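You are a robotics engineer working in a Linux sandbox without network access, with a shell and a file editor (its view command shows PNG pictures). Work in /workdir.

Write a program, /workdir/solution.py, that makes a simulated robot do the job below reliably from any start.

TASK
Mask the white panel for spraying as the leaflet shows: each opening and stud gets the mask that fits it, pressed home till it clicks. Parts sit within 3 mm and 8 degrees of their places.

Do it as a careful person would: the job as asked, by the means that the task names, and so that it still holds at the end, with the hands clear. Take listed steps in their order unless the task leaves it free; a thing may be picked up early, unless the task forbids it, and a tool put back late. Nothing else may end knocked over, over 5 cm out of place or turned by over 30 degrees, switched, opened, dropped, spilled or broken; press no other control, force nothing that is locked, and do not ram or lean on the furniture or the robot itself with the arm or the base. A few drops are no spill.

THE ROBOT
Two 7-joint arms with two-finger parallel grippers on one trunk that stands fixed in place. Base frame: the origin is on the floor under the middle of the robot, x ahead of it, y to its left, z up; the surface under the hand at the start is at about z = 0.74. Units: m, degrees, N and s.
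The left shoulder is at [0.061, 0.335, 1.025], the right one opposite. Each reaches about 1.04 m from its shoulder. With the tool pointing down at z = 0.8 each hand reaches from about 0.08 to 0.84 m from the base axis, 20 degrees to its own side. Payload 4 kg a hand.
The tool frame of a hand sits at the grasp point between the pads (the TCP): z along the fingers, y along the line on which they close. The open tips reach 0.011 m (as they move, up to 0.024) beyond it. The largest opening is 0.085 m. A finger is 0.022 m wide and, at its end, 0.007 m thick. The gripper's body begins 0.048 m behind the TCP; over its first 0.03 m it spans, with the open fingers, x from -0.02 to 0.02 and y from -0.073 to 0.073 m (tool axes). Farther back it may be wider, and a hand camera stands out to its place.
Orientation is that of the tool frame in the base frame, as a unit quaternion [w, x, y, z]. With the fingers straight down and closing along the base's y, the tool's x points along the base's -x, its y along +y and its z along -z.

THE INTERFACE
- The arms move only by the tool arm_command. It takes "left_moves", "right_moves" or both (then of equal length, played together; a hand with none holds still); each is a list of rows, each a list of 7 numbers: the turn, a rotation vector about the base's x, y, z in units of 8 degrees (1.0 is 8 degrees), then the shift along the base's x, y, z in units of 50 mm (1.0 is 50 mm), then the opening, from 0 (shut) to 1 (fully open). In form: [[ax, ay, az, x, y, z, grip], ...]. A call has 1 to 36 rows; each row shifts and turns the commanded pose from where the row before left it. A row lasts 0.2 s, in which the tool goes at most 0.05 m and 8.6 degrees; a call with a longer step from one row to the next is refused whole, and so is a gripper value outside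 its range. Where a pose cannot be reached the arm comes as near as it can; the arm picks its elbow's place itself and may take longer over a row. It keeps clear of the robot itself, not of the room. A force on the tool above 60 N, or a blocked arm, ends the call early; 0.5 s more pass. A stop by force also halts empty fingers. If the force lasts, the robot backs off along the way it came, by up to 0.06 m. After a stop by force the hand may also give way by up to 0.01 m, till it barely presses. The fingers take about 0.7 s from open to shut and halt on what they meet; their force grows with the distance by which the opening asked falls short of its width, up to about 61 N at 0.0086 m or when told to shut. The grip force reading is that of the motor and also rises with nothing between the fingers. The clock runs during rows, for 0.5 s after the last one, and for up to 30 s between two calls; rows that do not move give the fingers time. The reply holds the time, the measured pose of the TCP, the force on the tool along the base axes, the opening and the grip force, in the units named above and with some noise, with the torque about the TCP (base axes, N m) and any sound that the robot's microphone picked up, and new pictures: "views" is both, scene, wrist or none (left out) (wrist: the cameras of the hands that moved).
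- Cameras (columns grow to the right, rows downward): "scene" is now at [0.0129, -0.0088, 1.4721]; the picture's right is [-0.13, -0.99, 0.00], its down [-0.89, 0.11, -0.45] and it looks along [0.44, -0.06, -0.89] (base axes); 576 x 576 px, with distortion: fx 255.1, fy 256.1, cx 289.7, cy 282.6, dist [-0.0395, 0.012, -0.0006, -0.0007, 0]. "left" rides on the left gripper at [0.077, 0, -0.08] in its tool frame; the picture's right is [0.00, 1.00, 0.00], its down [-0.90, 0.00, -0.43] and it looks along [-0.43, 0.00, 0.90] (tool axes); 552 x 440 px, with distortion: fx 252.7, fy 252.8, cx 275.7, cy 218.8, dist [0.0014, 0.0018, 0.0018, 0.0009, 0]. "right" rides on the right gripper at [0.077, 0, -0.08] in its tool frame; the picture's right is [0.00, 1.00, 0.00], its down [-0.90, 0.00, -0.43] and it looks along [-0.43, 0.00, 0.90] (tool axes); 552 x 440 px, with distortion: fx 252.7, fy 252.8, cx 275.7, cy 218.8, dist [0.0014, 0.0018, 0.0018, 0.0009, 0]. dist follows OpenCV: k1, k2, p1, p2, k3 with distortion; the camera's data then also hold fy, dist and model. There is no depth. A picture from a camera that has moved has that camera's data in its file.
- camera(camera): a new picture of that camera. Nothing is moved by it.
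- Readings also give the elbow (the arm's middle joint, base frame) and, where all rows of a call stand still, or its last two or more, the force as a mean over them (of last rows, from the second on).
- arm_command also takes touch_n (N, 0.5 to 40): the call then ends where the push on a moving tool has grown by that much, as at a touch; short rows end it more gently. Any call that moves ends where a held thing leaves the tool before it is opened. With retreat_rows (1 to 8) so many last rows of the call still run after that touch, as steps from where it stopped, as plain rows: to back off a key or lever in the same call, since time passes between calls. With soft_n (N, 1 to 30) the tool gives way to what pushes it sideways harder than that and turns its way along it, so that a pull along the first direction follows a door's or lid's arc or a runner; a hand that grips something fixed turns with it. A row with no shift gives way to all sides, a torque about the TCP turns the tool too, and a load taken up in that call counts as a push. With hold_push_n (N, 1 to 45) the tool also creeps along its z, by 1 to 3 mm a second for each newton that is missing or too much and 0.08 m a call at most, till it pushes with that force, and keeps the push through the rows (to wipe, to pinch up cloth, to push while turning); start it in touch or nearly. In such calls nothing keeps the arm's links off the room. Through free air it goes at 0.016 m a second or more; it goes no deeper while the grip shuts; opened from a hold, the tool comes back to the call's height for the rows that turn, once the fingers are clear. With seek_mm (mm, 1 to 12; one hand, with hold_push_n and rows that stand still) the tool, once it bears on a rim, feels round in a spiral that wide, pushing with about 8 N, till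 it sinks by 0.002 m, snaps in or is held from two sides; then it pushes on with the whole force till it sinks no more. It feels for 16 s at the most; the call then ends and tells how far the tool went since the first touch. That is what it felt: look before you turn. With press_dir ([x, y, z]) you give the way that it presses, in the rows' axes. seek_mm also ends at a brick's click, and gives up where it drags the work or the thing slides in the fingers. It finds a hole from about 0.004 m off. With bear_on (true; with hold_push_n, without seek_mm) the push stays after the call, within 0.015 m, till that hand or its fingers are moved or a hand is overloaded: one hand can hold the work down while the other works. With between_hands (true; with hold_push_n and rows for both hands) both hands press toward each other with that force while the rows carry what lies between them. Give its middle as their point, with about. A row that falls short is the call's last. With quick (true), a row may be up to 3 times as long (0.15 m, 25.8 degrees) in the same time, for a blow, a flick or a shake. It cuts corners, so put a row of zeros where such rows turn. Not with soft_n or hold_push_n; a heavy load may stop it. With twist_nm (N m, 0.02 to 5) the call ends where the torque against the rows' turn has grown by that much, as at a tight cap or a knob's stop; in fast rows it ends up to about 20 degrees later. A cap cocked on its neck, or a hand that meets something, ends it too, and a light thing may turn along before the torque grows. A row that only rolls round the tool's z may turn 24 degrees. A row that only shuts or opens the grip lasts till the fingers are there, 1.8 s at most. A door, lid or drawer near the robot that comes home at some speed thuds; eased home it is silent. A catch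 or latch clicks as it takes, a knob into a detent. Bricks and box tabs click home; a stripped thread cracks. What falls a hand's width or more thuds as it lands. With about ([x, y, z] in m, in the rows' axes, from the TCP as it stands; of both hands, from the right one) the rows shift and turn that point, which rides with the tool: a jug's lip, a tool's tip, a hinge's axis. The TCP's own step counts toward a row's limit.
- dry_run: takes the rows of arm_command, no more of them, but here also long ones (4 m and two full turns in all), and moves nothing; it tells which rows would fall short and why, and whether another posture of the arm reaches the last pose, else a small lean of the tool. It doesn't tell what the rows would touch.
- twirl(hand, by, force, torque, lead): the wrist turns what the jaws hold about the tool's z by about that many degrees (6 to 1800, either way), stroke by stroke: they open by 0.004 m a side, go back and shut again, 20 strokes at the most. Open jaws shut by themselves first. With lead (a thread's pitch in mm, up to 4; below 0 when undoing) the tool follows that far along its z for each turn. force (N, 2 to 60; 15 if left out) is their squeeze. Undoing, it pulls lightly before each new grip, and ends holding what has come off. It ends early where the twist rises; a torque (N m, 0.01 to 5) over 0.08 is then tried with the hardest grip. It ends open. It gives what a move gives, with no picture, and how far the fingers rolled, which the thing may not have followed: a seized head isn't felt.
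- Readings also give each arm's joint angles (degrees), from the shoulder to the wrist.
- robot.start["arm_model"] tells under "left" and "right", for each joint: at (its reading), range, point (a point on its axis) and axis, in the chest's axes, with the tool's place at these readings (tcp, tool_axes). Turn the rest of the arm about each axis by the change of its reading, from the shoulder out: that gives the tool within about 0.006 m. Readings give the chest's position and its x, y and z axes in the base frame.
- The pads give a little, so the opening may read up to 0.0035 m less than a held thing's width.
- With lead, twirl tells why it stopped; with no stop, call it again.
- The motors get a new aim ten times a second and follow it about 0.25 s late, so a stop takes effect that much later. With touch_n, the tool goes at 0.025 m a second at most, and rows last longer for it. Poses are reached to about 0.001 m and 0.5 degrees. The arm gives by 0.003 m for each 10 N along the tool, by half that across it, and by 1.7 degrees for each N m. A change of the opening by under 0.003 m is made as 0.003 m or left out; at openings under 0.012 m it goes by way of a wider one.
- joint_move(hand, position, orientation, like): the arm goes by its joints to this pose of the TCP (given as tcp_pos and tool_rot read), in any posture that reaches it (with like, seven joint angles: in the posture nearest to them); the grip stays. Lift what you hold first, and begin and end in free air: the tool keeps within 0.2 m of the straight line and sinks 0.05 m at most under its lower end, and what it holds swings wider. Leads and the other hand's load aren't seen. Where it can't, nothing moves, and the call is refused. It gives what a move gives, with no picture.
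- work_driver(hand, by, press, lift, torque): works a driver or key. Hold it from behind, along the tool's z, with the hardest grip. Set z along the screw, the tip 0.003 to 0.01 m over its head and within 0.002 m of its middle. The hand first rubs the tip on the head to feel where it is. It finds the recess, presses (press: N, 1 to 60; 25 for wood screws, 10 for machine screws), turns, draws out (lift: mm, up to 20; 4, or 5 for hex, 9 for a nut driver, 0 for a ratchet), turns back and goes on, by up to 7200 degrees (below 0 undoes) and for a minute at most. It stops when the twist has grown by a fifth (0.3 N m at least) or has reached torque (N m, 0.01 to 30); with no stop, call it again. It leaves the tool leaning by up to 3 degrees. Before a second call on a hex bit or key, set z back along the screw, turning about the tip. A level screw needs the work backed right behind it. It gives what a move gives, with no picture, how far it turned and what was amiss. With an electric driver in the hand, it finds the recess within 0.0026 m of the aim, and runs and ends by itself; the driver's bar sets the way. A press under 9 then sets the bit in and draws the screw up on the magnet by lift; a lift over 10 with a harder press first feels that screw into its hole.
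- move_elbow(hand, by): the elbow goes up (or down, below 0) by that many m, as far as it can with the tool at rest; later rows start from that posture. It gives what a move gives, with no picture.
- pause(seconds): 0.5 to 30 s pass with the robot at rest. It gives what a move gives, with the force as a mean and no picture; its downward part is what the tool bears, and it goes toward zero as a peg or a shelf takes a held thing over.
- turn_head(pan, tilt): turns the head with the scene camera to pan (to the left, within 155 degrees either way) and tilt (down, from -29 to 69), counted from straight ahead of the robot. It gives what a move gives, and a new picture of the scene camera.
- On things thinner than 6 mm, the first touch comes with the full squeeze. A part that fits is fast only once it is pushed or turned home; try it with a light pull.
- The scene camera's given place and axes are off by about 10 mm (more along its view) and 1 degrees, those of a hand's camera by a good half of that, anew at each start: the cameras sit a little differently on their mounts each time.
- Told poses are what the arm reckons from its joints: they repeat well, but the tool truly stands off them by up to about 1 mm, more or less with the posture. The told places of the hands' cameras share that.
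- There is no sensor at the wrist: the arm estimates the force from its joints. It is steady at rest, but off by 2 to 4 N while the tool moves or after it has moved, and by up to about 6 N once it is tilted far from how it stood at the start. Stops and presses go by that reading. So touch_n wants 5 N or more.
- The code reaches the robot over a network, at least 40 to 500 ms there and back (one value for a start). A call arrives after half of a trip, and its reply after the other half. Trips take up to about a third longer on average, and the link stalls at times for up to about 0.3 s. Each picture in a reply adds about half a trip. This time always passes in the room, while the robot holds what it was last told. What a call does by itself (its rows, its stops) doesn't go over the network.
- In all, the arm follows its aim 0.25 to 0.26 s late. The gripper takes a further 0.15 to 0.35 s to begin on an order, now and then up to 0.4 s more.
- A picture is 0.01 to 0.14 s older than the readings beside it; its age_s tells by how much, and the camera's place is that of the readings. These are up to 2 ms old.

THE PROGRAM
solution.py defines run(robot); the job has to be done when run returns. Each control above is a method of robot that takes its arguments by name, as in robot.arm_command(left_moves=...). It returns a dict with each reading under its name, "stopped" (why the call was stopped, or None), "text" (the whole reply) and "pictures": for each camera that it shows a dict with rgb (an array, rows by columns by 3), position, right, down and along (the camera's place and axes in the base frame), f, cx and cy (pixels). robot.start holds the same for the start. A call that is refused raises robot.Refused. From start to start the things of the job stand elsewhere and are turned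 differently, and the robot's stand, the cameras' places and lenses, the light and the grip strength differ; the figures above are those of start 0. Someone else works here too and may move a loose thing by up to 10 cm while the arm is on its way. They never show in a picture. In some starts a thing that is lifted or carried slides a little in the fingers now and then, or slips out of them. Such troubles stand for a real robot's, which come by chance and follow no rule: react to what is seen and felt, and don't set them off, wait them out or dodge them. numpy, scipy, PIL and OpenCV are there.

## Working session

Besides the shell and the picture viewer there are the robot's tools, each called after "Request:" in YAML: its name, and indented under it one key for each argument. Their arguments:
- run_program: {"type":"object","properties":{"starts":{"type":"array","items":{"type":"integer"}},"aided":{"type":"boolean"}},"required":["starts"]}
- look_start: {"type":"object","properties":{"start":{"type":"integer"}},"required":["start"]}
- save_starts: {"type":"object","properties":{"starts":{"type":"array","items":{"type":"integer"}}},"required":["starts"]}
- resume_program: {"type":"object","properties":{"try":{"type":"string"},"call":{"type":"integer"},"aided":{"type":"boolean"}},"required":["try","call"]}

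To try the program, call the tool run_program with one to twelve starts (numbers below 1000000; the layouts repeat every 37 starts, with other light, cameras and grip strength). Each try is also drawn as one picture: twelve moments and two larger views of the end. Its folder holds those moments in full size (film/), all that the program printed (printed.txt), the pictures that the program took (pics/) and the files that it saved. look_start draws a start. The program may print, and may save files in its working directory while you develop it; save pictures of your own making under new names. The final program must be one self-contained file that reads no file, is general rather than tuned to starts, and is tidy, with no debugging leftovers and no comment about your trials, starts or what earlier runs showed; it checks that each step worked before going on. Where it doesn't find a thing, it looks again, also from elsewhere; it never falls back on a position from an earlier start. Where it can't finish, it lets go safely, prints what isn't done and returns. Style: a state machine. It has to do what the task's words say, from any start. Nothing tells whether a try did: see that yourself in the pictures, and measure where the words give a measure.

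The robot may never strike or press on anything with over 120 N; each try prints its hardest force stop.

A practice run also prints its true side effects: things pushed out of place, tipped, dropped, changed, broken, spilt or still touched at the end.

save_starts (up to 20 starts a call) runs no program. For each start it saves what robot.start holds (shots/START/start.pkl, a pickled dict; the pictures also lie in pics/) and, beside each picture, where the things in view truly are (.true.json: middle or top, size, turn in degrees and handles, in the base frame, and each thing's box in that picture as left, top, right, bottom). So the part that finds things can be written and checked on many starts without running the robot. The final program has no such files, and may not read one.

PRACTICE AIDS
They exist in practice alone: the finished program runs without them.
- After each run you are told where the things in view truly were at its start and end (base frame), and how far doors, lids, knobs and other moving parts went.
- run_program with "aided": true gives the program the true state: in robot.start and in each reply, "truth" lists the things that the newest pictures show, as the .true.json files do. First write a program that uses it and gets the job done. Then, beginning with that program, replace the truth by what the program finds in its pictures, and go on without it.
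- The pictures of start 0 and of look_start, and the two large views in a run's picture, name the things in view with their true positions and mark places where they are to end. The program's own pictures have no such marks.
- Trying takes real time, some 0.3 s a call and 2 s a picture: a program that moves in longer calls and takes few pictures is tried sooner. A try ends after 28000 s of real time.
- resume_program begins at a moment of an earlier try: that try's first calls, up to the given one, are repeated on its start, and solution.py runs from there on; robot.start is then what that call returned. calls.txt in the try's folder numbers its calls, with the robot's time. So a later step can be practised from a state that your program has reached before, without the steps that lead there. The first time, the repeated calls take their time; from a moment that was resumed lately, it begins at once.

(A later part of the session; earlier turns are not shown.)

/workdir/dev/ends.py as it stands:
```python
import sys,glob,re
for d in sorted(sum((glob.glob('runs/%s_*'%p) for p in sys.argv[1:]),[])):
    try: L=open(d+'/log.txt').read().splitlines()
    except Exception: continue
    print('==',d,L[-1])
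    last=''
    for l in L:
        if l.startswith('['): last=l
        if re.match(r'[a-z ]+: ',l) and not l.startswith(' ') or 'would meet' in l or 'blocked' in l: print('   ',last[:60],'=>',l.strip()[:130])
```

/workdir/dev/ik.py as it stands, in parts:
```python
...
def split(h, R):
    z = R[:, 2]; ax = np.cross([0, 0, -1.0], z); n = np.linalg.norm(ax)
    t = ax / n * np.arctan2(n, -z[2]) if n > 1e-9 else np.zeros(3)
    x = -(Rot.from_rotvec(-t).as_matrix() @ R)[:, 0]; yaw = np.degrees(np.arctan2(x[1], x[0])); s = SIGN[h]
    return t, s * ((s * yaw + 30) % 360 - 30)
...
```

Request:
run_program:
  starts: [385,386,388,389,390,391,392,394,395]

```text
start 385: the program ran to its end; ended at 1180 s after 586 calls; force stops 0; side effects: none; picture: runs/055_start385/film.png
truly, at the start (base frame, m): window mask middle [0.818, 0.174, 0.755], turned 68.0 degrees; slot mask middle [0.536, 0.015, 0.748], turned 98.0 degrees; slot mask middle [0.619, 0.196, 0.751], turned -165.0 degrees; large masking plug middle [0.724, -0.427, 0.757], turned -35.0 degrees; medium masking plug middle [0.77, -0.042, 0.749], turned -25.0 degrees; medium masking plug middle [0.614, -0.255, 0.749], turned -4.0 degrees; masking cap middle [0.552, -0.169, 0.746], turned -88.0 degrees; masking cap middle [0.485, -0.294, 0.746], turned -70.0 degrees; masking cap middle [0.489, -0.24, 0.746], turned -175.0 degrees; small masking plug middle [0.505, 0.118, 0.747], turned -88.0 degrees; small masking plug middle [0.587, -0.099, 0.747], turned 97.0 degrees; small masking plug middle [0.485, -0.11, 0.747], turned 62.0 degrees; small masking plug middle [0.515, 0.23, 0.747], turned -91.0 degrees; sample cover middle [0.585, 0.36, 0.755], turned 0.0 degrees; leaflet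 middle [0.884, -0.1, 0.873], turned -90.0 degrees; retaining ring middle [0.59, -0.51, 0.748], turned 90.0 degrees
truly, at the end (base frame, m): window mask middle [0.711, -0.07, 0.79], turned 90.0 degrees; slot mask middle [0.675, -0.182, 0.79], turned -90.0 degrees; slot mask middle [0.675, -0.018, 0.79], turned -90.0 degrees; large masking plug middle [0.711, -0.144, 0.79], turned 168.0 degrees; medium masking plug middle [0.639, -0.048, 0.79], turned -161.0 degrees; medium masking plug middle [0.645, -0.088, 0.79], turned 162.0 degrees; masking cap middle [0.667, -0.138, 0.794], turned 10.0 degrees; masking cap middle [0.629, -0.124, 0.794], turned 176.0 degrees; masking cap middle [0.629, -0.158, 0.794], turned -167.0 degrees; small masking plug middle [0.723, -0.194, 0.79], turned 157.0 degrees; small masking plug middle [0.723, -0.006, 0.79], turned -154.0 degrees; small masking plug middle [0.627, -0.006, 0.79], turned 30.0 degrees; small masking plug middle [0.627, -0.194, 0.79], turned 159.0 degrees; brown mailer right inner wall middle [0.465, 0.443, 0.741], turned to 0.0 degrees (shut 90.0, open 0.0); brown mailer right wall top middle [0.465, 0.475, 0.741], turned to 0.0 degrees (shut 90.0, open 0.0); brown mailer right front ear middle [0.378, 0.514, 0.741], turned to -0.0 degrees (shut 90.0, open 0.0)
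truly, parts that move: brown mailer right inner wall turns from 90 (shut) to 0 (open) degrees: 0 at the start, 0 to 0 on the way, 0 at the end; brown mailer right wall top turns from 90 (shut) to 0 (open) degrees: 0 at the start, 0 to 0 on the way, 0 at the end; brown mailer right front ear turns from 90 (shut) to 0 (open) degrees: -0 at the start, -0 to -0 on the way, -0 at the end
END calls 586 sim 1180 real 1125 seated 13

start 386: the program ran to its end; ended at 931 s after 485 calls; force stops 0; side effects: none; picture: runs/055_start386/film.png
truly, at the start (base frame, m): window mask middle [0.556, 0.14, 0.755], turned 0.0 degrees; slot mask middle [0.555, 0.049, 0.748], turned -83.0 degrees; slot mask middle [0.644, 0.145, 0.748], turned 117.0 degrees; large masking plug middle [0.63, -0.117, 0.757], turned -125.0 degrees; medium masking plug middle [0.572, -0.328, 0.749], turned 171.0 degrees; medium masking plug middle [0.566, -0.123, 0.749], turned -19.0 degrees; masking cap middle [0.582, -0.025, 0.746], turned 134.0 degrees; masking cap middle [0.551, -0.175, 0.746], turned -119.0 degrees; masking cap middle [0.73, -0.2, 0.76], turned 10.0 degrees; small masking plug middle [0.614, 0.084, 0.747], turned 41.0 degrees; small masking plug middle [0.687, 0.159, 0.747], turned -14.0 degrees; small masking plug middle [0.845, 0.306, 0.747], turned 156.0 degrees; small masking plug middle [0.54, -0.01, 0.747], turned -127.0 degrees; retaining ring middle [0.64, -0.41, 0.748], turned 90.0 degrees; sample cover middle [0.635, 0.46, 0.755], turned 0.0 degrees; air cap middle [0.64, -0.49, 0.758], turned -90.0 degrees
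truly, at the end (base frame, m): window mask middle [0.761, 0.03, 0.79], turned 90.0 degrees; slot mask middle [0.725, 0.082, 0.79], turned -90.0 degrees; slot mask middle [0.725, -0.082, 0.79], turned -90.0 degrees; large masking plug middle [0.761, -0.044, 0.79], turned 97.0 degrees; medium masking plug middle [0.689, 0.052, 0.79], turned -164.0 degrees; medium masking plug middle [0.695, 0.012, 0.79], turned -166.0 degrees; masking cap middle [0.679, -0.024, 0.794], turned -158.0 degrees; masking cap middle [0.717, -0.038, 0.794], turned 178.0 degrees; small masking plug middle [0.773, 0.094, 0.79], turned 15.0 degrees; small masking plug middle [0.773, -0.094, 0.79], turned -35.0 degrees; small masking plug middle [0.677, 0.094, 0.79], turned -155.0 degrees; brown mailer right inner wall middle [0.515, 0.544, 0.741], turned to 0.0 degrees (shut 90.0, open 0.0); brown mailer right wall top middle [0.515, 0.575, 0.741], turned to 0.0 degrees (shut 90.0, open 0.0); brown mailer right front ear middle [0.428, 0.614, 0.741], turned to -0.0 degrees (shut 90.0, open 0.0); sample cover middle [0.635, 0.46, 0.755], turned 0.0 degrees; retaining ring middle [0.64, -0.41, 0.748], turned 90.0 degrees
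truly, parts that move: brown mailer right inner wall turns from 90 (shut) to 0 (open) degrees: 0 at the start, 0 to 0 on the way, 0 at the end; brown mailer right wall top turns from 90 (shut) to 0 (open) degrees: 0 at the start, 0 to 0 on the way, 0 at the end; brown mailer right front ear turns from 90 (shut) to 0 (open) degrees: -0 at the start, -0 to -0 on the way, -0 at the end; brown mailer right outer wall turns from 90 (shut) to 0 (open) degrees: -0 at the start, -0 to -0 on the way, -0 at the end; brown mailer right lid wing turns from 90 (shut) to 0 (open) degrees: 0 at the start, 0 to 0 on the way, 0 at the end
END calls 485 sim 930 real 920 seated 13

start 388: the program ran to its end; ended at 1272 s after 560 calls; force stops 0; side effects: none; picture: runs/055_start388/film.png
truly, at the start (base frame, m): window mask middle [0.472, 0.315, 0.755], turned 105.0 degrees; slot mask middle [0.449, 0.179, 0.748], turned 146.0 degrees; slot mask middle [0.454, -0.047, 0.748], turned -110.0 degrees; large masking plug middle [0.54, -0.334, 0.757], turned -109.0 degrees; medium masking plug middle [0.491, 0.124, 0.749], turned 127.0 degrees; medium masking plug middle [0.749, -0.342, 0.749], turned -116.0 degrees; masking cap middle [0.504, -0.277, 0.76], turned -10.0 degrees; masking cap middle [0.472, -0.165, 0.746], turned 112.0 degrees; masking cap middle [0.519, -0.087, 0.746], turned -175.0 degrees; small masking plug middle [0.633, 0.152, 0.747], turned -119.0 degrees; small masking plug middle [0.527, -0.054, 0.747], turned -160.0 degrees; small masking plug middle [0.552, 0.295, 0.747], turned 9.0 degrees; small masking plug middle [0.488, -0.002, 0.747], turned 171.0 degrees; retaining ring middle [0.54, -0.41, 0.748], turned 90.0 degrees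; clogged nozzle middle [0.65, -0.437, 0.762], turned 90.0 degrees; air cap middle [0.54, -0.49, 0.758], turned -90.0 degrees
truly, at the end (base frame, m): window mask middle [0.661, 0.03, 0.79], turned 90.0 degrees; slot mask middle [0.625, 0.082, 0.79], turned -91.0 degrees; slot mask middle [0.625, -0.082, 0.79], turned -90.0 degrees; large masking plug middle [0.661, -0.044, 0.79], turned -41.0 degrees; medium masking plug middle [0.589, 0.052, 0.79], turned -43.0 degrees; medium masking plug middle [0.595, 0.012, 0.79], turned 135.0 degrees; masking cap middle [0.617, -0.038, 0.794], turned -131.0 degrees; masking cap middle [0.579, -0.058, 0.794], turned 11.0 degrees; masking cap middle [0.579, -0.024, 0.794], turned -129.0 degrees; small masking plug middle [0.577, -0.094, 0.79], turned -119.0 degrees; small masking plug middle [0.577, 0.094, 0.79], turned -117.0 degrees; small masking plug middle [0.673, 0.094, 0.79], turned -163.0 degrees; small masking plug middle [0.673, -0.094, 0.79], turned 79.0 degrees; sample cover middle [0.535, 0.46, 0.755], turned 0.0 degrees; retaining ring middle [0.54, -0.41, 0.748], turned 90.0 degrees; brown mailer right inner wall middle [0.415, 0.543, 0.741], turned to 0.0 degrees (shut 90.0, open 0.0)
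truly, parts that move: brown mailer right inner wall turns from 90 (shut) to 0 (open) degrees: 0 at the start, 0 to 0 on the way, 0 at the end; brown mailer right wall top turns from 90 (shut) to 0 (open) degrees: 0 at the start, 0 to 0 on the way, 0 at the end
END calls 560 sim 1272 real 1177 seated 13

start 389: the program ran to its end; ended at 1016 s after 527 calls; force stops 0; side effects: none; picture: runs/055_start389/film.png
truly, at the start (base frame, m): window mask middle [0.62, 0.175, 0.762], turned -90.0 degrees; slot mask middle [0.416, 0.259, 0.748], turned 94.0 degrees; slot mask middle [0.663, 0.235, 0.748], turned 25.0 degrees; large masking plug middle [0.709, -0.292, 0.757], turned 3.0 degrees; medium masking plug middle [0.54, -0.341, 0.749], turned 4.0 degrees; medium masking plug middle [0.403, -0.029, 0.749], turned 78.0 degrees; masking cap middle [0.416, -0.331, 0.746], turned 111.0 degrees; masking cap middle [0.68, 0.038, 0.746], turned -172.0 degrees; masking cap middle [0.396, -0.122, 0.746], turned 18.0 degrees; small masking plug middle [0.52, 0.249, 0.747], turned 40.0 degrees; small masking plug middle [0.397, 0.203, 0.747], turned 102.0 degrees; small masking plug middle [0.459, 0.107, 0.747], turned -33.0 degrees; small masking plug middle [0.399, 0.078, 0.747], turned -33.0 degrees; sample cover middle [0.485, 0.41, 0.755], turned 0.0 degrees; retaining ring middle [0.49, -0.46, 0.748], turned 90.0 degrees; leaflet middle [0.784, -0.05, 0.873], turned -90.0 degrees
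truly, at the end (base frame, m): window mask middle [0.611, -0.02, 0.79], turned 90.0 degrees; slot mask middle [0.575, 0.032, 0.79], turned -90.0 degrees; slot mask middle [0.575, -0.132, 0.79], turned -90.0 degrees; large masking plug middle [0.611, -0.094, 0.79], turned -101.0 degrees; medium masking plug middle [0.539, 0.002, 0.79], turned -162.0 degrees; medium masking plug middle [0.545, -0.038, 0.79], turned 18.0 degrees; masking cap middle [0.529, -0.074, 0.794], turned -146.0 degrees; masking cap middle [0.529, -0.108, 0.794], turned 99.0 degrees; masking cap middle [0.567, -0.088, 0.794], turned -153.0 degrees; small masking plug middle [0.527, -0.144, 0.79], turned -106.0 degrees; small masking plug middle [0.623, 0.044, 0.79], turned -32.0 degrees; small masking plug middle [0.527, 0.044, 0.79], turned -137.0 degrees; small masking plug middle [0.623, -0.144, 0.79], turned -28.0 degrees; sample cover middle [0.485, 0.41, 0.755], turned 0.0 degrees; retaining ring middle [0.49, -0.46, 0.748], turned 90.0 degrees; brown mailer right inner wall middle [0.365, 0.493, 0.741], turned to 0.0 degrees (shut 90.0, open 0.0)
truly, parts that move: brown mailer right inner wall turns from 90 (shut) to 0 (open) degrees: 0 at the start, 0 to 0 on the way, 0 at the end; brown mailer right wall top turns from 90 (shut) to 0 (open) degrees: 0 at the start, 0 to 0 on the way, 0 at the end
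END calls 527 sim 1016 real 1034 seated 13

start 390: the program ran to its end; ended at 996 s after 512 calls; force stops 0; side effects: none; picture: runs/055_start390/film.png
truly, at the start (base frame, m): window mask middle [0.56, 0.29, 0.755], turned 81.0 degrees; slot mask middle [0.439, 0.037, 0.748], turned 151.0 degrees; slot mask middle [0.445, 0.108, 0.748], turned -112.0 degrees; large masking plug middle [0.472, -0.167, 0.757], turned 61.0 degrees; medium masking plug middle [0.736, -0.377, 0.749], turned 89.0 degrees; medium masking plug middle [0.456, -0.272, 0.749], turned -65.0 degrees; masking cap middle [0.537, -0.284, 0.76], turned 111.0 degrees; masking cap middle [0.444, -0.072, 0.746], turned -103.0 degrees; masking cap middle [0.562, -0.393, 0.746], turned 131.0 degrees; small masking plug middle [0.578, 0.11, 0.747], turned -173.0 degrees; small masking plug middle [0.537, 0.029, 0.747], turned -125.0 degrees; small masking plug middle [0.511, -0.034, 0.747], turned -54.0 degrees; small masking plug middle [0.656, 0.283, 0.747], turned -174.0 degrees; sample cover middle [0.535, 0.41, 0.755], turned 0.0 degrees; brown mailer right inner wall middle [0.415, 0.493, 0.741], turned to 0.0 degrees (shut 90.0, open 0.0); brown mailer right wall top middle [0.415, 0.525, 0.741], turned to 0.0 degrees (shut 90.0, open 0.0)
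truly, at the end (base frame, m): window mask middle [0.661, -0.02, 0.79], turned 90.0 degrees; slot mask middle [0.625, -0.132, 0.79], turned -90.0 degrees; slot mask middle [0.625, 0.032, 0.79], turned -90.0 degrees; large masking plug middle [0.661, -0.094, 0.79], turned -102.0 degrees; medium masking plug middle [0.595, -0.038, 0.79], turned -143.0 degrees; medium masking plug middle [0.589, 0.002, 0.79], turned -145.0 degrees; masking cap middle [0.617, -0.088, 0.794], turned 38.0 degrees; masking cap middle [0.579, -0.108, 0.794], turned -130.0 degrees; masking cap middle [0.579, -0.074, 0.794], turned -129.0 degrees; small masking plug middle [0.577, -0.144, 0.79], turned 162.0 degrees; small masking plug middle [0.673, 0.044, 0.79], turned -163.0 degrees; small masking plug middle [0.577, 0.044, 0.79], turned -152.0 degrees; small masking plug middle [0.673, -0.144, 0.79], turned -28.0 degrees; brown mailer right inner wall middle [0.415, 0.493, 0.741], turned to 0.0 degrees (shut 90.0, open 0.0); sample cover middle [0.535, 0.41, 0.755], turned 0.0 degrees; brown mailer right wall top middle [0.415, 0.525, 0.741], turned to 0.0 degrees (shut 90.0, open 0.0)
truly, parts that move: brown mailer right inner wall turns from 90 (shut) to 0 (open) degrees: 0 at the start, 0 to 0 on the way, 0 at the end; brown mailer right wall top turns from 90 (shut) to 0 (open) degrees: 0 at the start, 0 to 0 on the way, 0 at the end; brown mailer right back ear turns from 90 (shut) to 0 (open) degrees: 0 at the start, 0 to 0 on the way, 0 at the end
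END calls 512 sim 996 real 1004 seated 13

start 391: the program ran to its end; ended at 947 s after 490 calls; force stops 0; side effects: none; picture: runs/055_start391/film.png
truly, at the start (base frame, m): window mask middle [0.402, 0.296, 0.755], turned 53.0 degrees; slot mask middle [0.421, 0.084, 0.748], turned 69.0 degrees; slot mask middle [0.65, 0.316, 0.748], turned 142.0 degrees; large masking plug middle [0.556, -0.365, 0.757], turned -129.0 degrees; medium masking plug middle [0.474, -0.325, 0.749], turned 80.0 degrees; medium masking plug middle [0.733, -0.233, 0.749], turned 151.0 degrees; masking cap middle [0.399, -0.267, 0.746], turned 73.0 degrees; masking cap middle [0.535, -0.125, 0.76], turned -62.0 degrees; masking cap middle [0.439, -0.058, 0.746], turned 97.0 degrees; small masking plug middle [0.558, 0.144, 0.747], turned -174.0 degrees; small masking plug middle [0.425, 0.138, 0.747], turned 138.0 degrees; small masking plug middle [0.733, 0.296, 0.747], turned -135.0 degrees; small masking plug middle [0.466, -0.131, 0.747], turned -11.0 degrees; retaining ring middle [0.49, -0.41, 0.748], turned 90.0 degrees; clogged nozzle middle [0.6, -0.437, 0.762], turned 90.0 degrees; new nozzle middle [0.6, -0.483, 0.762], turned 90.0 degrees
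truly, at the end (base frame, m): window mask middle [0.611, 0.03, 0.79], turned -90.0 degrees; slot mask middle [0.575, -0.082, 0.79], turned -90.0 degrees; slot mask middle [0.575, 0.082, 0.79], turned -90.0 degrees; large masking plug middle [0.611, -0.044, 0.79], turned -79.0 degrees; medium masking plug middle [0.545, 0.012, 0.79], turned 41.0 degrees; medium masking plug middle [0.539, 0.052, 0.79], turned -139.0 degrees; masking cap middle [0.529, -0.024, 0.794], turned 31.0 degrees; masking cap middle [0.529, -0.058, 0.794], turned -83.0 degrees; masking cap middle [0.567, -0.038, 0.794], turned 25.0 degrees; small masking plug middle [0.527, -0.094, 0.79], turned -168.0 degrees; small masking plug middle [0.527, 0.094, 0.79], turned 153.0 degrees; small masking plug middle [0.623, -0.094, 0.79], turned 165.0 degrees; small masking plug middle [0.623, 0.094, 0.79], turned -152.0 degrees; sample cover middle [0.485, 0.46, 0.755], turned 0.0 degrees; retaining ring middle [0.49, -0.41, 0.748], turned 90.0 degrees; air cap middle [0.49, -0.49, 0.758], turned -90.0 degrees
truly, parts that move: brown mailer right inner wall turns from 90 (shut) to 0 (open) degrees: 0 at the start, 0 to 0 on the way, 0 at the end; brown mailer right wall top turns from 90 (shut) to 0 (open) degrees: 0 at the start, 0 to 0 on the way, 0 at the end
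END calls 490 sim 947 real 966 seated 13

start 392: the program ran to its end; ended at 1026 s after 513 calls; force stops 0; side effects: none; picture: runs/055_start392/film.png
truly, at the start (base frame, m): window mask middle [0.422, 0.283, 0.755], turned 103.0 degrees; slot mask middle [0.419, 0.123, 0.748], turned 142.0 degrees; slot mask middle [0.521, 0.272, 0.748], turned 75.0 degrees; large masking plug middle [0.446, -0.075, 0.757], turned 125.0 degrees; medium masking plug middle [0.566, -0.199, 0.749], turned 167.0 degrees; medium masking plug middle [0.439, -0.331, 0.749], turned 134.0 degrees; masking cap middle [0.409, -0.38, 0.746], turned -49.0 degrees; masking cap middle [0.381, -0.063, 0.746], turned 63.0 degrees; masking cap middle [0.554, -0.316, 0.76], turned 30.0 degrees; small masking plug middle [0.395, 0.19, 0.747], turned 102.0 degrees; small masking plug middle [0.481, 0.005, 0.747], turned 10.0 degrees; small masking plug middle [0.657, 0.284, 0.747], turned 20.0 degrees; small masking plug middle [0.434, -0.13, 0.747], turned 22.0 degrees; retaining ring middle [0.49, -0.46, 0.748], turned 90.0 degrees; clogged nozzle middle [0.6, -0.487, 0.762], turned 90.0 degrees; air cap middle [0.49, -0.54, 0.758], turned -90.0 degrees
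truly, at the end (base frame, m): window mask middle [0.611, -0.02, 0.79], turned 90.0 degrees; slot mask middle [0.575, -0.132, 0.79], turned -91.0 degrees; slot mask middle [0.575, 0.032, 0.79], turned -91.0 degrees; large masking plug middle [0.611, -0.094, 0.79], turned -140.0 degrees; medium masking plug middle [0.545, -0.038, 0.79], turned 163.0 degrees; medium masking plug middle [0.539, 0.002, 0.79], turned -171.0 degrees; masking cap middle [0.529, -0.108, 0.794], turned -134.0 degrees; masking cap middle [0.567, -0.088, 0.794], turned 44.0 degrees; masking cap middle [0.529, -0.074, 0.794], turned 50.0 degrees; small masking plug middle [0.623, -0.144, 0.79], turned 35.0 degrees; small masking plug middle [0.623, 0.044, 0.79], turned -153.0 degrees; small masking plug middle [0.527, -0.144, 0.79], turned 43.0 degrees; small masking plug middle [0.527, 0.044, 0.79], turned 55.0 degrees; sample cover middle [0.485, 0.41, 0.755], turned 0.0 degrees; retaining ring middle [0.49, -0.46, 0.748], turned 90.0 degrees; brown mailer right inner wall middle [0.365, 0.493, 0.741], turned to 0.0 degrees (shut 90.0, open 0.0)
truly, parts that move: brown mailer right inner wall turns from 90 (shut) to 0 (open) degrees: 0 at the start, 0 to 0 on the way, 0 at the end; brown mailer right wall top turns from 90 (shut) to 0 (open) degrees: 0 at the start, 0 to 0 on the way, 0 at the end; brown mailer right outer wall turns from 90 (shut) to 0 (open) degrees: -0 at the start, -0 to -0 on the way, -0 at the end
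END calls 513 sim 1026 real 1050 seated 13

start 394: the program ran to its end; ended at 1217 s after 575 calls; force stops 0; side effects: none; picture: runs/055_start394/film.png
truly, at the start (base frame, m): window mask middle [0.385, 0.104, 0.755], turned 53.0 degrees; slot mask middle [0.546, 0.354, 0.748], turned -2.0 degrees; slot mask middle [0.442, -0.001, 0.748], turned 35.0 degrees; large masking plug middle [0.45, -0.3, 0.757], turned 106.0 degrees; medium masking plug middle [0.502, -0.295, 0.749], turned 77.0 degrees; medium masking plug middle [0.471, 0.072, 0.749], turned 141.0 degrees; masking cap middle [0.53, -0.094, 0.746], turned -34.0 degrees; masking cap middle [0.444, -0.093, 0.746], turned 71.0 degrees; masking cap middle [0.449, -0.244, 0.746], turned 176.0 degrees; small masking plug middle [0.405, 0.337, 0.747], turned 56.0 degrees; small masking plug middle [0.401, 0.171, 0.747], turned 176.0 degrees; small masking plug middle [0.539, 0.202, 0.747], turned 166.0 degrees; small masking plug middle [0.465, 0.121, 0.747], turned 44.0 degrees; retaining ring middle [0.49, -0.36, 0.748], turned 90.0 degrees; clogged nozzle middle [0.6, -0.387, 0.762], turned 90.0 degrees; air cap middle [0.49, -0.44, 0.758], turned -90.0 degrees
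truly, at the end (base frame, m): window mask middle [0.611, 0.08, 0.79], turned -90.0 degrees; slot mask middle [0.575, 0.132, 0.79], turned 90.0 degrees; slot mask middle [0.575, -0.032, 0.79], turned -90.0 degrees; large masking plug middle [0.611, 0.006, 0.79], turned -179.0 degrees; medium masking plug middle [0.545, 0.062, 0.79], turned 28.0 degrees; medium masking plug middle [0.539, 0.102, 0.79], turned 161.0 degrees; masking cap middle [0.529, -0.008, 0.794], turned 170.0 degrees; masking cap middle [0.567, 0.012, 0.794], turned 128.0 degrees; masking cap middle [0.529, 0.026, 0.794], turned -159.0 degrees; small masking plug middle [0.527, 0.144, 0.79], turned 142.0 degrees; small masking plug middle [0.623, -0.044, 0.79], turned -28.0 degrees; small masking plug middle [0.623, 0.144, 0.79], turned -133.0 degrees; small masking plug middle [0.527, -0.044, 0.79], turned 147.0 degrees; air cap middle [0.49, -0.44, 0.758], turned -90.0 degrees; retaining ring middle [0.49, -0.36, 0.748], turned 90.0 degrees; sample cover middle [0.485, 0.51, 0.755], turned 0.0 degrees
truly, parts that move: brown mailer right inner wall turns from 90 (shut) to 0 (open) degrees: 0 at the start, 0 to 0 on the way, 0 at the end; brown mailer right wall top turns from 90 (shut) to 0 (open) degrees: 0 at the start, 0 to 0 on the way, 0 at the end
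END calls 575 sim 1217 real 1165 seated 13

start 395: the program ran to its end; ended at 1053 s after 490 calls; force stops 0; side effects: none; picture: runs/055_start395/film.png
truly, at the start (base frame, m): window mask middle [0.407, 0.116, 0.755], turned 2.0 degrees; slot mask middle [0.521, 0.379, 0.748], turned 87.0 degrees; slot mask middle [0.442, 0.185, 0.748], turned 107.0 degrees; large masking plug middle [0.447, -0.105, 0.758], turned -125.0 degrees; medium masking plug middle [0.727, -0.197, 0.749], turned 163.0 degrees; medium masking plug middle [0.458, -0.28, 0.749], turned -151.0 degrees; masking cap middle [0.404, -0.021, 0.746], turned 115.0 degrees; masking cap middle [0.484, 0.074, 0.746], turned 174.0 degrees; masking cap middle [0.406, -0.257, 0.746], turned 154.0 degrees; small masking plug middle [0.661, 0.174, 0.747], turned -100.0 degrees; small masking plug middle [0.386, 0.201, 0.747], turned 17.0 degrees; small masking plug middle [0.57, 0.381, 0.747], turned 42.0 degrees; small masking plug middle [0.641, 0.349, 0.747], turned -170.0 degrees; sample cover middle [0.485, 0.51, 0.755], turned 0.0 degrees; retaining ring middle [0.49, -0.36, 0.748], turned 90.0 degrees; leaflet middle [0.784, 0.05, 0.873], turned -90.0 degrees
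truly, at the end (base frame, m): window mask middle [0.611, 0.08, 0.79], turned -90.0 degrees; slot mask middle [0.575, -0.032, 0.79], turned -90.0 degrees; slot mask middle [0.575, 0.132, 0.79], turned -90.0 degrees; large masking plug middle [0.611, 0.006, 0.79], turned -75.0 degrees; medium masking plug middle [0.539, 0.102, 0.79], turned 96.0 degrees; medium masking plug middle [0.545, 0.062, 0.79], turned 111.0 degrees; masking cap middle [0.567, 0.012, 0.794], turned 151.0 degrees; masking cap middle [0.529, -0.008, 0.794], turned 128.0 degrees; masking cap middle [0.529, 0.026, 0.794], turned -166.0 degrees; small masking plug middle [0.623, 0.144, 0.79], turned -138.0 degrees; small masking plug middle [0.527, 0.144, 0.79], turned 148.0 degrees; small masking plug middle [0.623, -0.044, 0.79], turned 148.0 degrees; small masking plug middle [0.527, -0.044, 0.79], turned 146.0 degrees; air cap middle [0.49, -0.44, 0.758], turned -90.0 degrees; retaining ring middle [0.49, -0.36, 0.748], turned 90.0 degrees; sample cover middle [0.485, 0.51, 0.755], turned 0.0 degrees
truly, parts that move: brown mailer right inner wall turns from 90 (shut) to 0 (open) degrees: 0 at the start, 0 to 0 on the way, 0 at the end; brown mailer right wall top turns from 90 (shut) to 0 (open) degrees: 0 at the start, 0 to 0 on the way, 0 at the end; brown mailer right outer wall turns from 90 (shut) to 0 (open) degrees: -0 at the start, -0 to -0 on the way, -0 at the end
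END calls 490 sim 1053 real 1032 seated 13
```

```bash
cd /workdir; python dev/ends.py 055; ls runs/055_start386/pics | tail -6; diff <(cat src/*.py) <(head -n $(cat src/*.py | wc -l) solution.py) && echo same
```

```text
== runs/055_start385 END calls 586 sim 1180 real 1125 seated 13
    [228 481s] PICK blue [96 58 10] tilt 100 right cost 4.3 lean => pick: the fingers missed the medium plug
    [257 527s] PICK blue [97 59 10] tilt 100 right cost 4.4 lean => pick: the fingers missed the medium plug
== runs/055_start386 END calls 485 sim 930 real 920 seated 13
== runs/055_start388 END calls 560 sim 1272 real 1177 seated 13
    [145 349s] HAND_OVER right open 19.8 pitch 90 => hand over: stopped in row 13 (right hand): the held thing left the tool; the commanded pose is now the measured one
    [347 781s] HAND_OVER right open 13.7 pitch 90 => hand over: stopped in row 11 (right hand): the held thing left the tool; the commanded pose is now the measured one
== runs/055_start389 END calls 527 sim 1016 real 1034 seated 13
== runs/055_start390 END calls 512 sim 996 real 1004 seated 13
    [295 596s] PICK yellow [-149   80    7] tilt 90 left cost 1. => pick: the fingers missed the cap
== runs/055_start391 END calls 490 sim 947 real 966 seated 13
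== runs/055_start392 END calls 513 sim 1026 real 1050 seated 13
    [405 821s] HAND_OVER left open 13.5 pitch 90 => hand over: the small plug slipped between the hands
== runs/055_start394 END calls 575 sim 1217 real 1165 seated 13
    [123 289s] PICK green [-125 -350   17] tilt 0 right cost 0.0 => pick: the fingers missed the large plug
    [276 610s] SEAT right open 10.5 pitch 0 => seat: the cap doesn't show between the fingers
    [366 813s] PICK yellow [-130  -50    7] tilt 90 left cost 1. => pick: the cap is not where it was
== runs/055_start395 END calls 490 sim 1053 real 1032 seated 13
529_right.json
529_right.png
532_left.json
532_left.png
534_right.json
534_right.png
same
```

View /workdir/runs/055_start386/film.png

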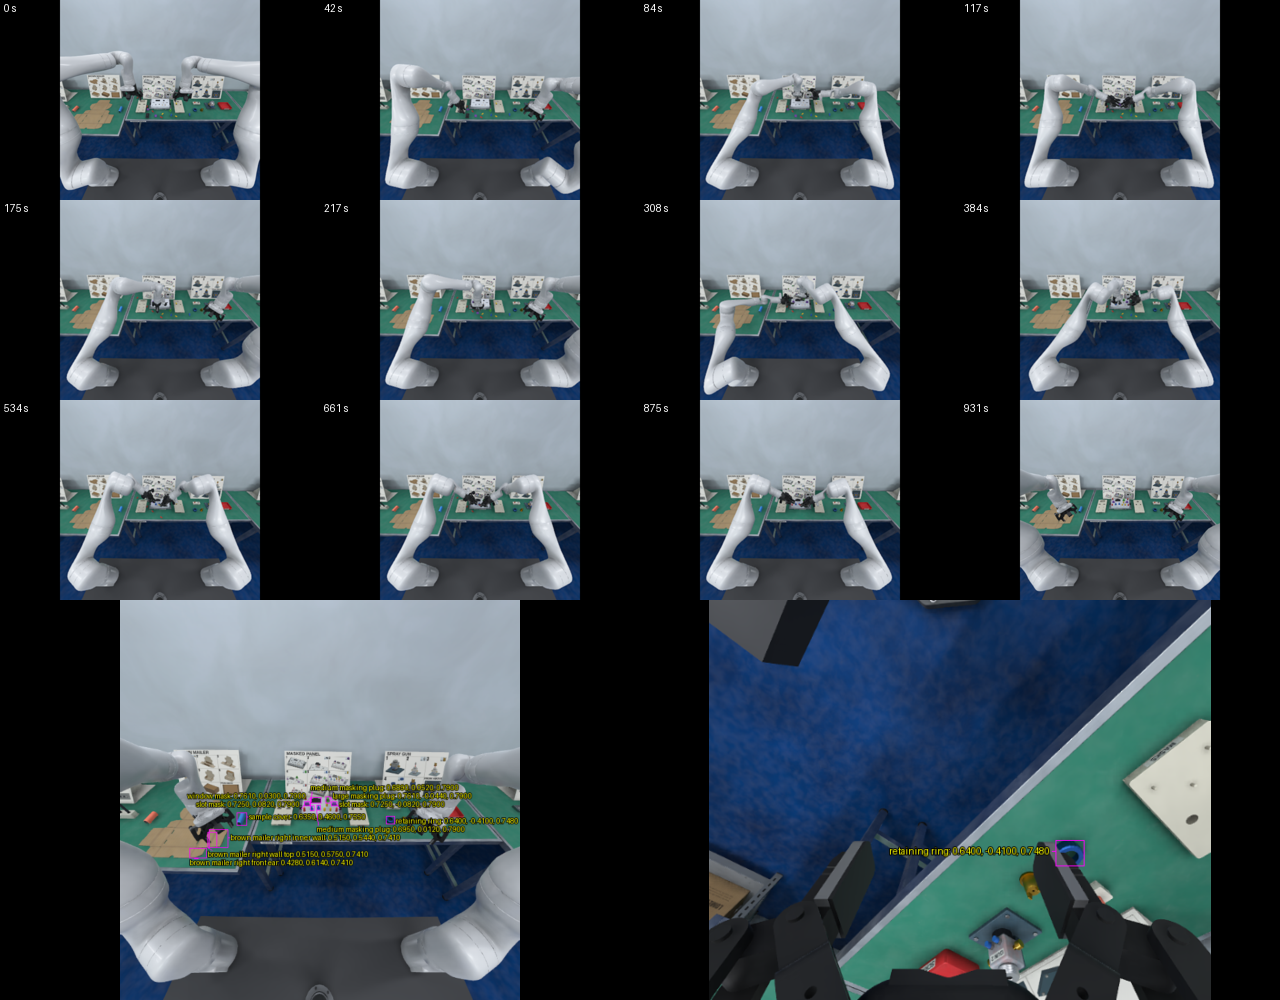

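```bash
cd /workdir; cat > dev/last.py <<'EOF'
import sys, glob, cv2, numpy as np
rows=[]
for d in sys.argv[1:]:
    fs=sorted(glob.glob('/workdir/runs/%s/pics/*.png'%d), key=lambda f:int(f.split('/')[-1].split('_')[0]))[-2:]
    rows.append(np.hstack([cv2.putText(cv2.resize(cv2.imread(f),None,fx=1.5,fy=1.5,interpolation=cv2.INTER_CUBIC),d,(5,20),0,0.7,(0,0,255),2) for f in fs]))
cv2.imwrite('/tmp/last.png',np.vstack(rows))
EOF
python dev/last.py 055_start386 054_start386; sed -n '/^\[228/,/^\[300/p' runs/055_start385/log.txt | head -40; sed -n '/^\[26[0-9]/,/^\[31/p' runs/055_start394/log.txt | head -40
```

```text
[228 481s] PICK blue [96 58 10] tilt 100 right cost 4.3 lean 16 pitch 116 w 18 gap 4.0 MOVE 
    reg 117 [-0.7  0.7  0.9  0.7 -3.8  0.2]
    fit 0.90 d [ 0.1 -0.1  0. ] 1.4deg 
pick: the fingers missed the medium plug
[236 498s] RECOVER 
[238 501s] SURVEY 
    found b0.85 y0.89 y0.90 y0.91 r0.87 r0.86 r0.86 r0.89 panel [675.8 -99.8]
[257 527s] PICK blue [97 59 10] tilt 100 right cost 4.4 lean 16 pitch 116 w 18 gap 4.0 MOVE 
    reg 78 [ 0.7 -0.2 -0.7 -1.9 -1.3  0.8]
    fit 0.90 d [-0.  -0.6  0. ] 0.8deg 
pick: the fingers missed the medium plug
[263 548s] RECOVER 
[265 550s] SURVEY 
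    found b0.83 y0.88 y0.90 y0.91 r0.86 r0.85 r0.85 r0.88 panel [675.8 -99.8]
[284 575s] PICK blue [87 64 10] tilt 100 left cost 3.9 lean 16 pitch 89 w 34 gap 4.0 MOVE 
    reg 119 [ 0.5 -2.6 -0.6 -0.8  0.7 -0.5]
    fit 0.93 d [0.3 0.1 0. ] 0.2deg 
[293 599s] SET_DOWN left open 32.9 pitch 89
[297 610s] PICK blue [-120  100   10] tilt 100 left cost 1.3 lean 10 pitch 90 w 21 gap 4.0 
    reg 115 [ 1.6 -2.3 -0.7 -0.5 -2.9 -1.6]
    fit 0.93 d [-2.1  2.  -0. ] 1.5deg 
[305 625s] HAND_OVER left open 19.6 pitch 90
    fit 0.87 d [-0.  -0.3 -1. ] 1.4deg 
    fit 0.87 d [-0. -0. -1.] 1.8deg 
[315 641s] SEAT right open 11.5 pitch 0
    reg 181 [ 0.5 -0.5  0.3  0.6 -0.4  0.2]
    reg 147 [-0.2 -1.8 -0.3 -1.7 -1.4  0.7]
    fit 0.96 d [ 0.2 -0.7 -1.7] 0.7deg 
    press 8:1.0[0.2,0.1] 9(-1,-0) o12.4 | 22:-0.1[-0.3,0.2] 25(-5,-2) o12.4* | 3:-0.1[-0.0,0.2] 4(-1,0) o12.4*
    fit 0.95 d [ 0.  -0.3 -0.3] 0.1deg 
[330 669s] PICK yellow [-191 -194    7] tilt 90 right cost 1.9 lean 0 pitch 90 w 13 gap 4.0 hollow 0.57
    reg 35 [-0.1  0.   0.7  0.3 -0.1 -0.3]
    fit 0.93 d [-0.  0.  0.] 0.1deg 
    hollow 1.89
[336 681s] HAND_OVER right open 10.3 pitch 90
    fit 0.81 d [ 0.  -1.3 -0.9] 0.8deg 
    fit 0.82 d [ 0.   1.  -0.2] 4.4deg 
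[339 688s] HAND_OVER right open 10.3 pitch 91
    fit 0.81 d [ 0.  -1.8 -0.3] 0.6deg 
    fit 0.81 d [0.  0.6 0.3] 3.9deg 
[265 586s] HAND_OVER left open 9.3 pitch 90
    fit 0.72 d [-0.   1.9  0.3] 0.7deg 
    fit 0.72 d [-0.   2.   0.2] 2.9deg 
    fit 0.72 d [-0.   5.7  4.4] 3.0deg 
    fit 0.73 d [-0.   4.   5.3] 17.0deg 
    fit 0.71 d [-0.  -1.7 -3.5] 14.6deg 
    fit 0.74 d [ 0.   6.7 15.3] 4.5deg 
    fit 0.72 d [-0.  -3.5 -3.6] 3.9deg 
[276 610s] SEAT right open 10.5 pitch 0
    reg 154 [ 0.3 -0.5  1.  -0.2  0.1  0.2]
    reg 176 [-0.7 -1.3 -1.1 -1.6 -0.5  1.3]
seat: the cap doesn't show between the fingers
[279 617s] RECOVER right open 10.5 pitch 0
[282 623s] SEAT right open 10.5 pitch 0
    reg 156 [ 0.2 -0.4  0.7 -0.6  0.2  0. ]
    reg 144 [-1.3 -1.6  0.3 -4.  -1.1 -2.2]
    fit 0.92 d [0.6 0.4 0.9] 1.6deg 
    press 8:1.3[0.6,0.2] 7(-3,-2) o12.4 | 22:-0.0[-0.1,-0.1] 23(-6,-3) o12.4* | 3:-0.1[-0.0,0.0] 4(-4,-1) o12.4*
    fit 0.90 d [0.2 0.1 0.2] 0.3deg 
[299 655s] PICK yellow [-126 -294    7] tilt 90 right cost 0.8 lean 0 pitch 90 w 26 gap 4.0 MOVE hollow 0.43
    UNFLIP left [ 62. -16.  70. 123. -36. -13.  91.]
    JOINT_MOVE left
    reg 37 [ 0.2  0.8  0.2 -0.5  1.  -0.3]
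    fit 0.94 d [-0.5 -0.2 -0. ] 0.1deg 
    hollow 1.00
[310 692s] SET_DOWN right open 18.9 pitch 90
```

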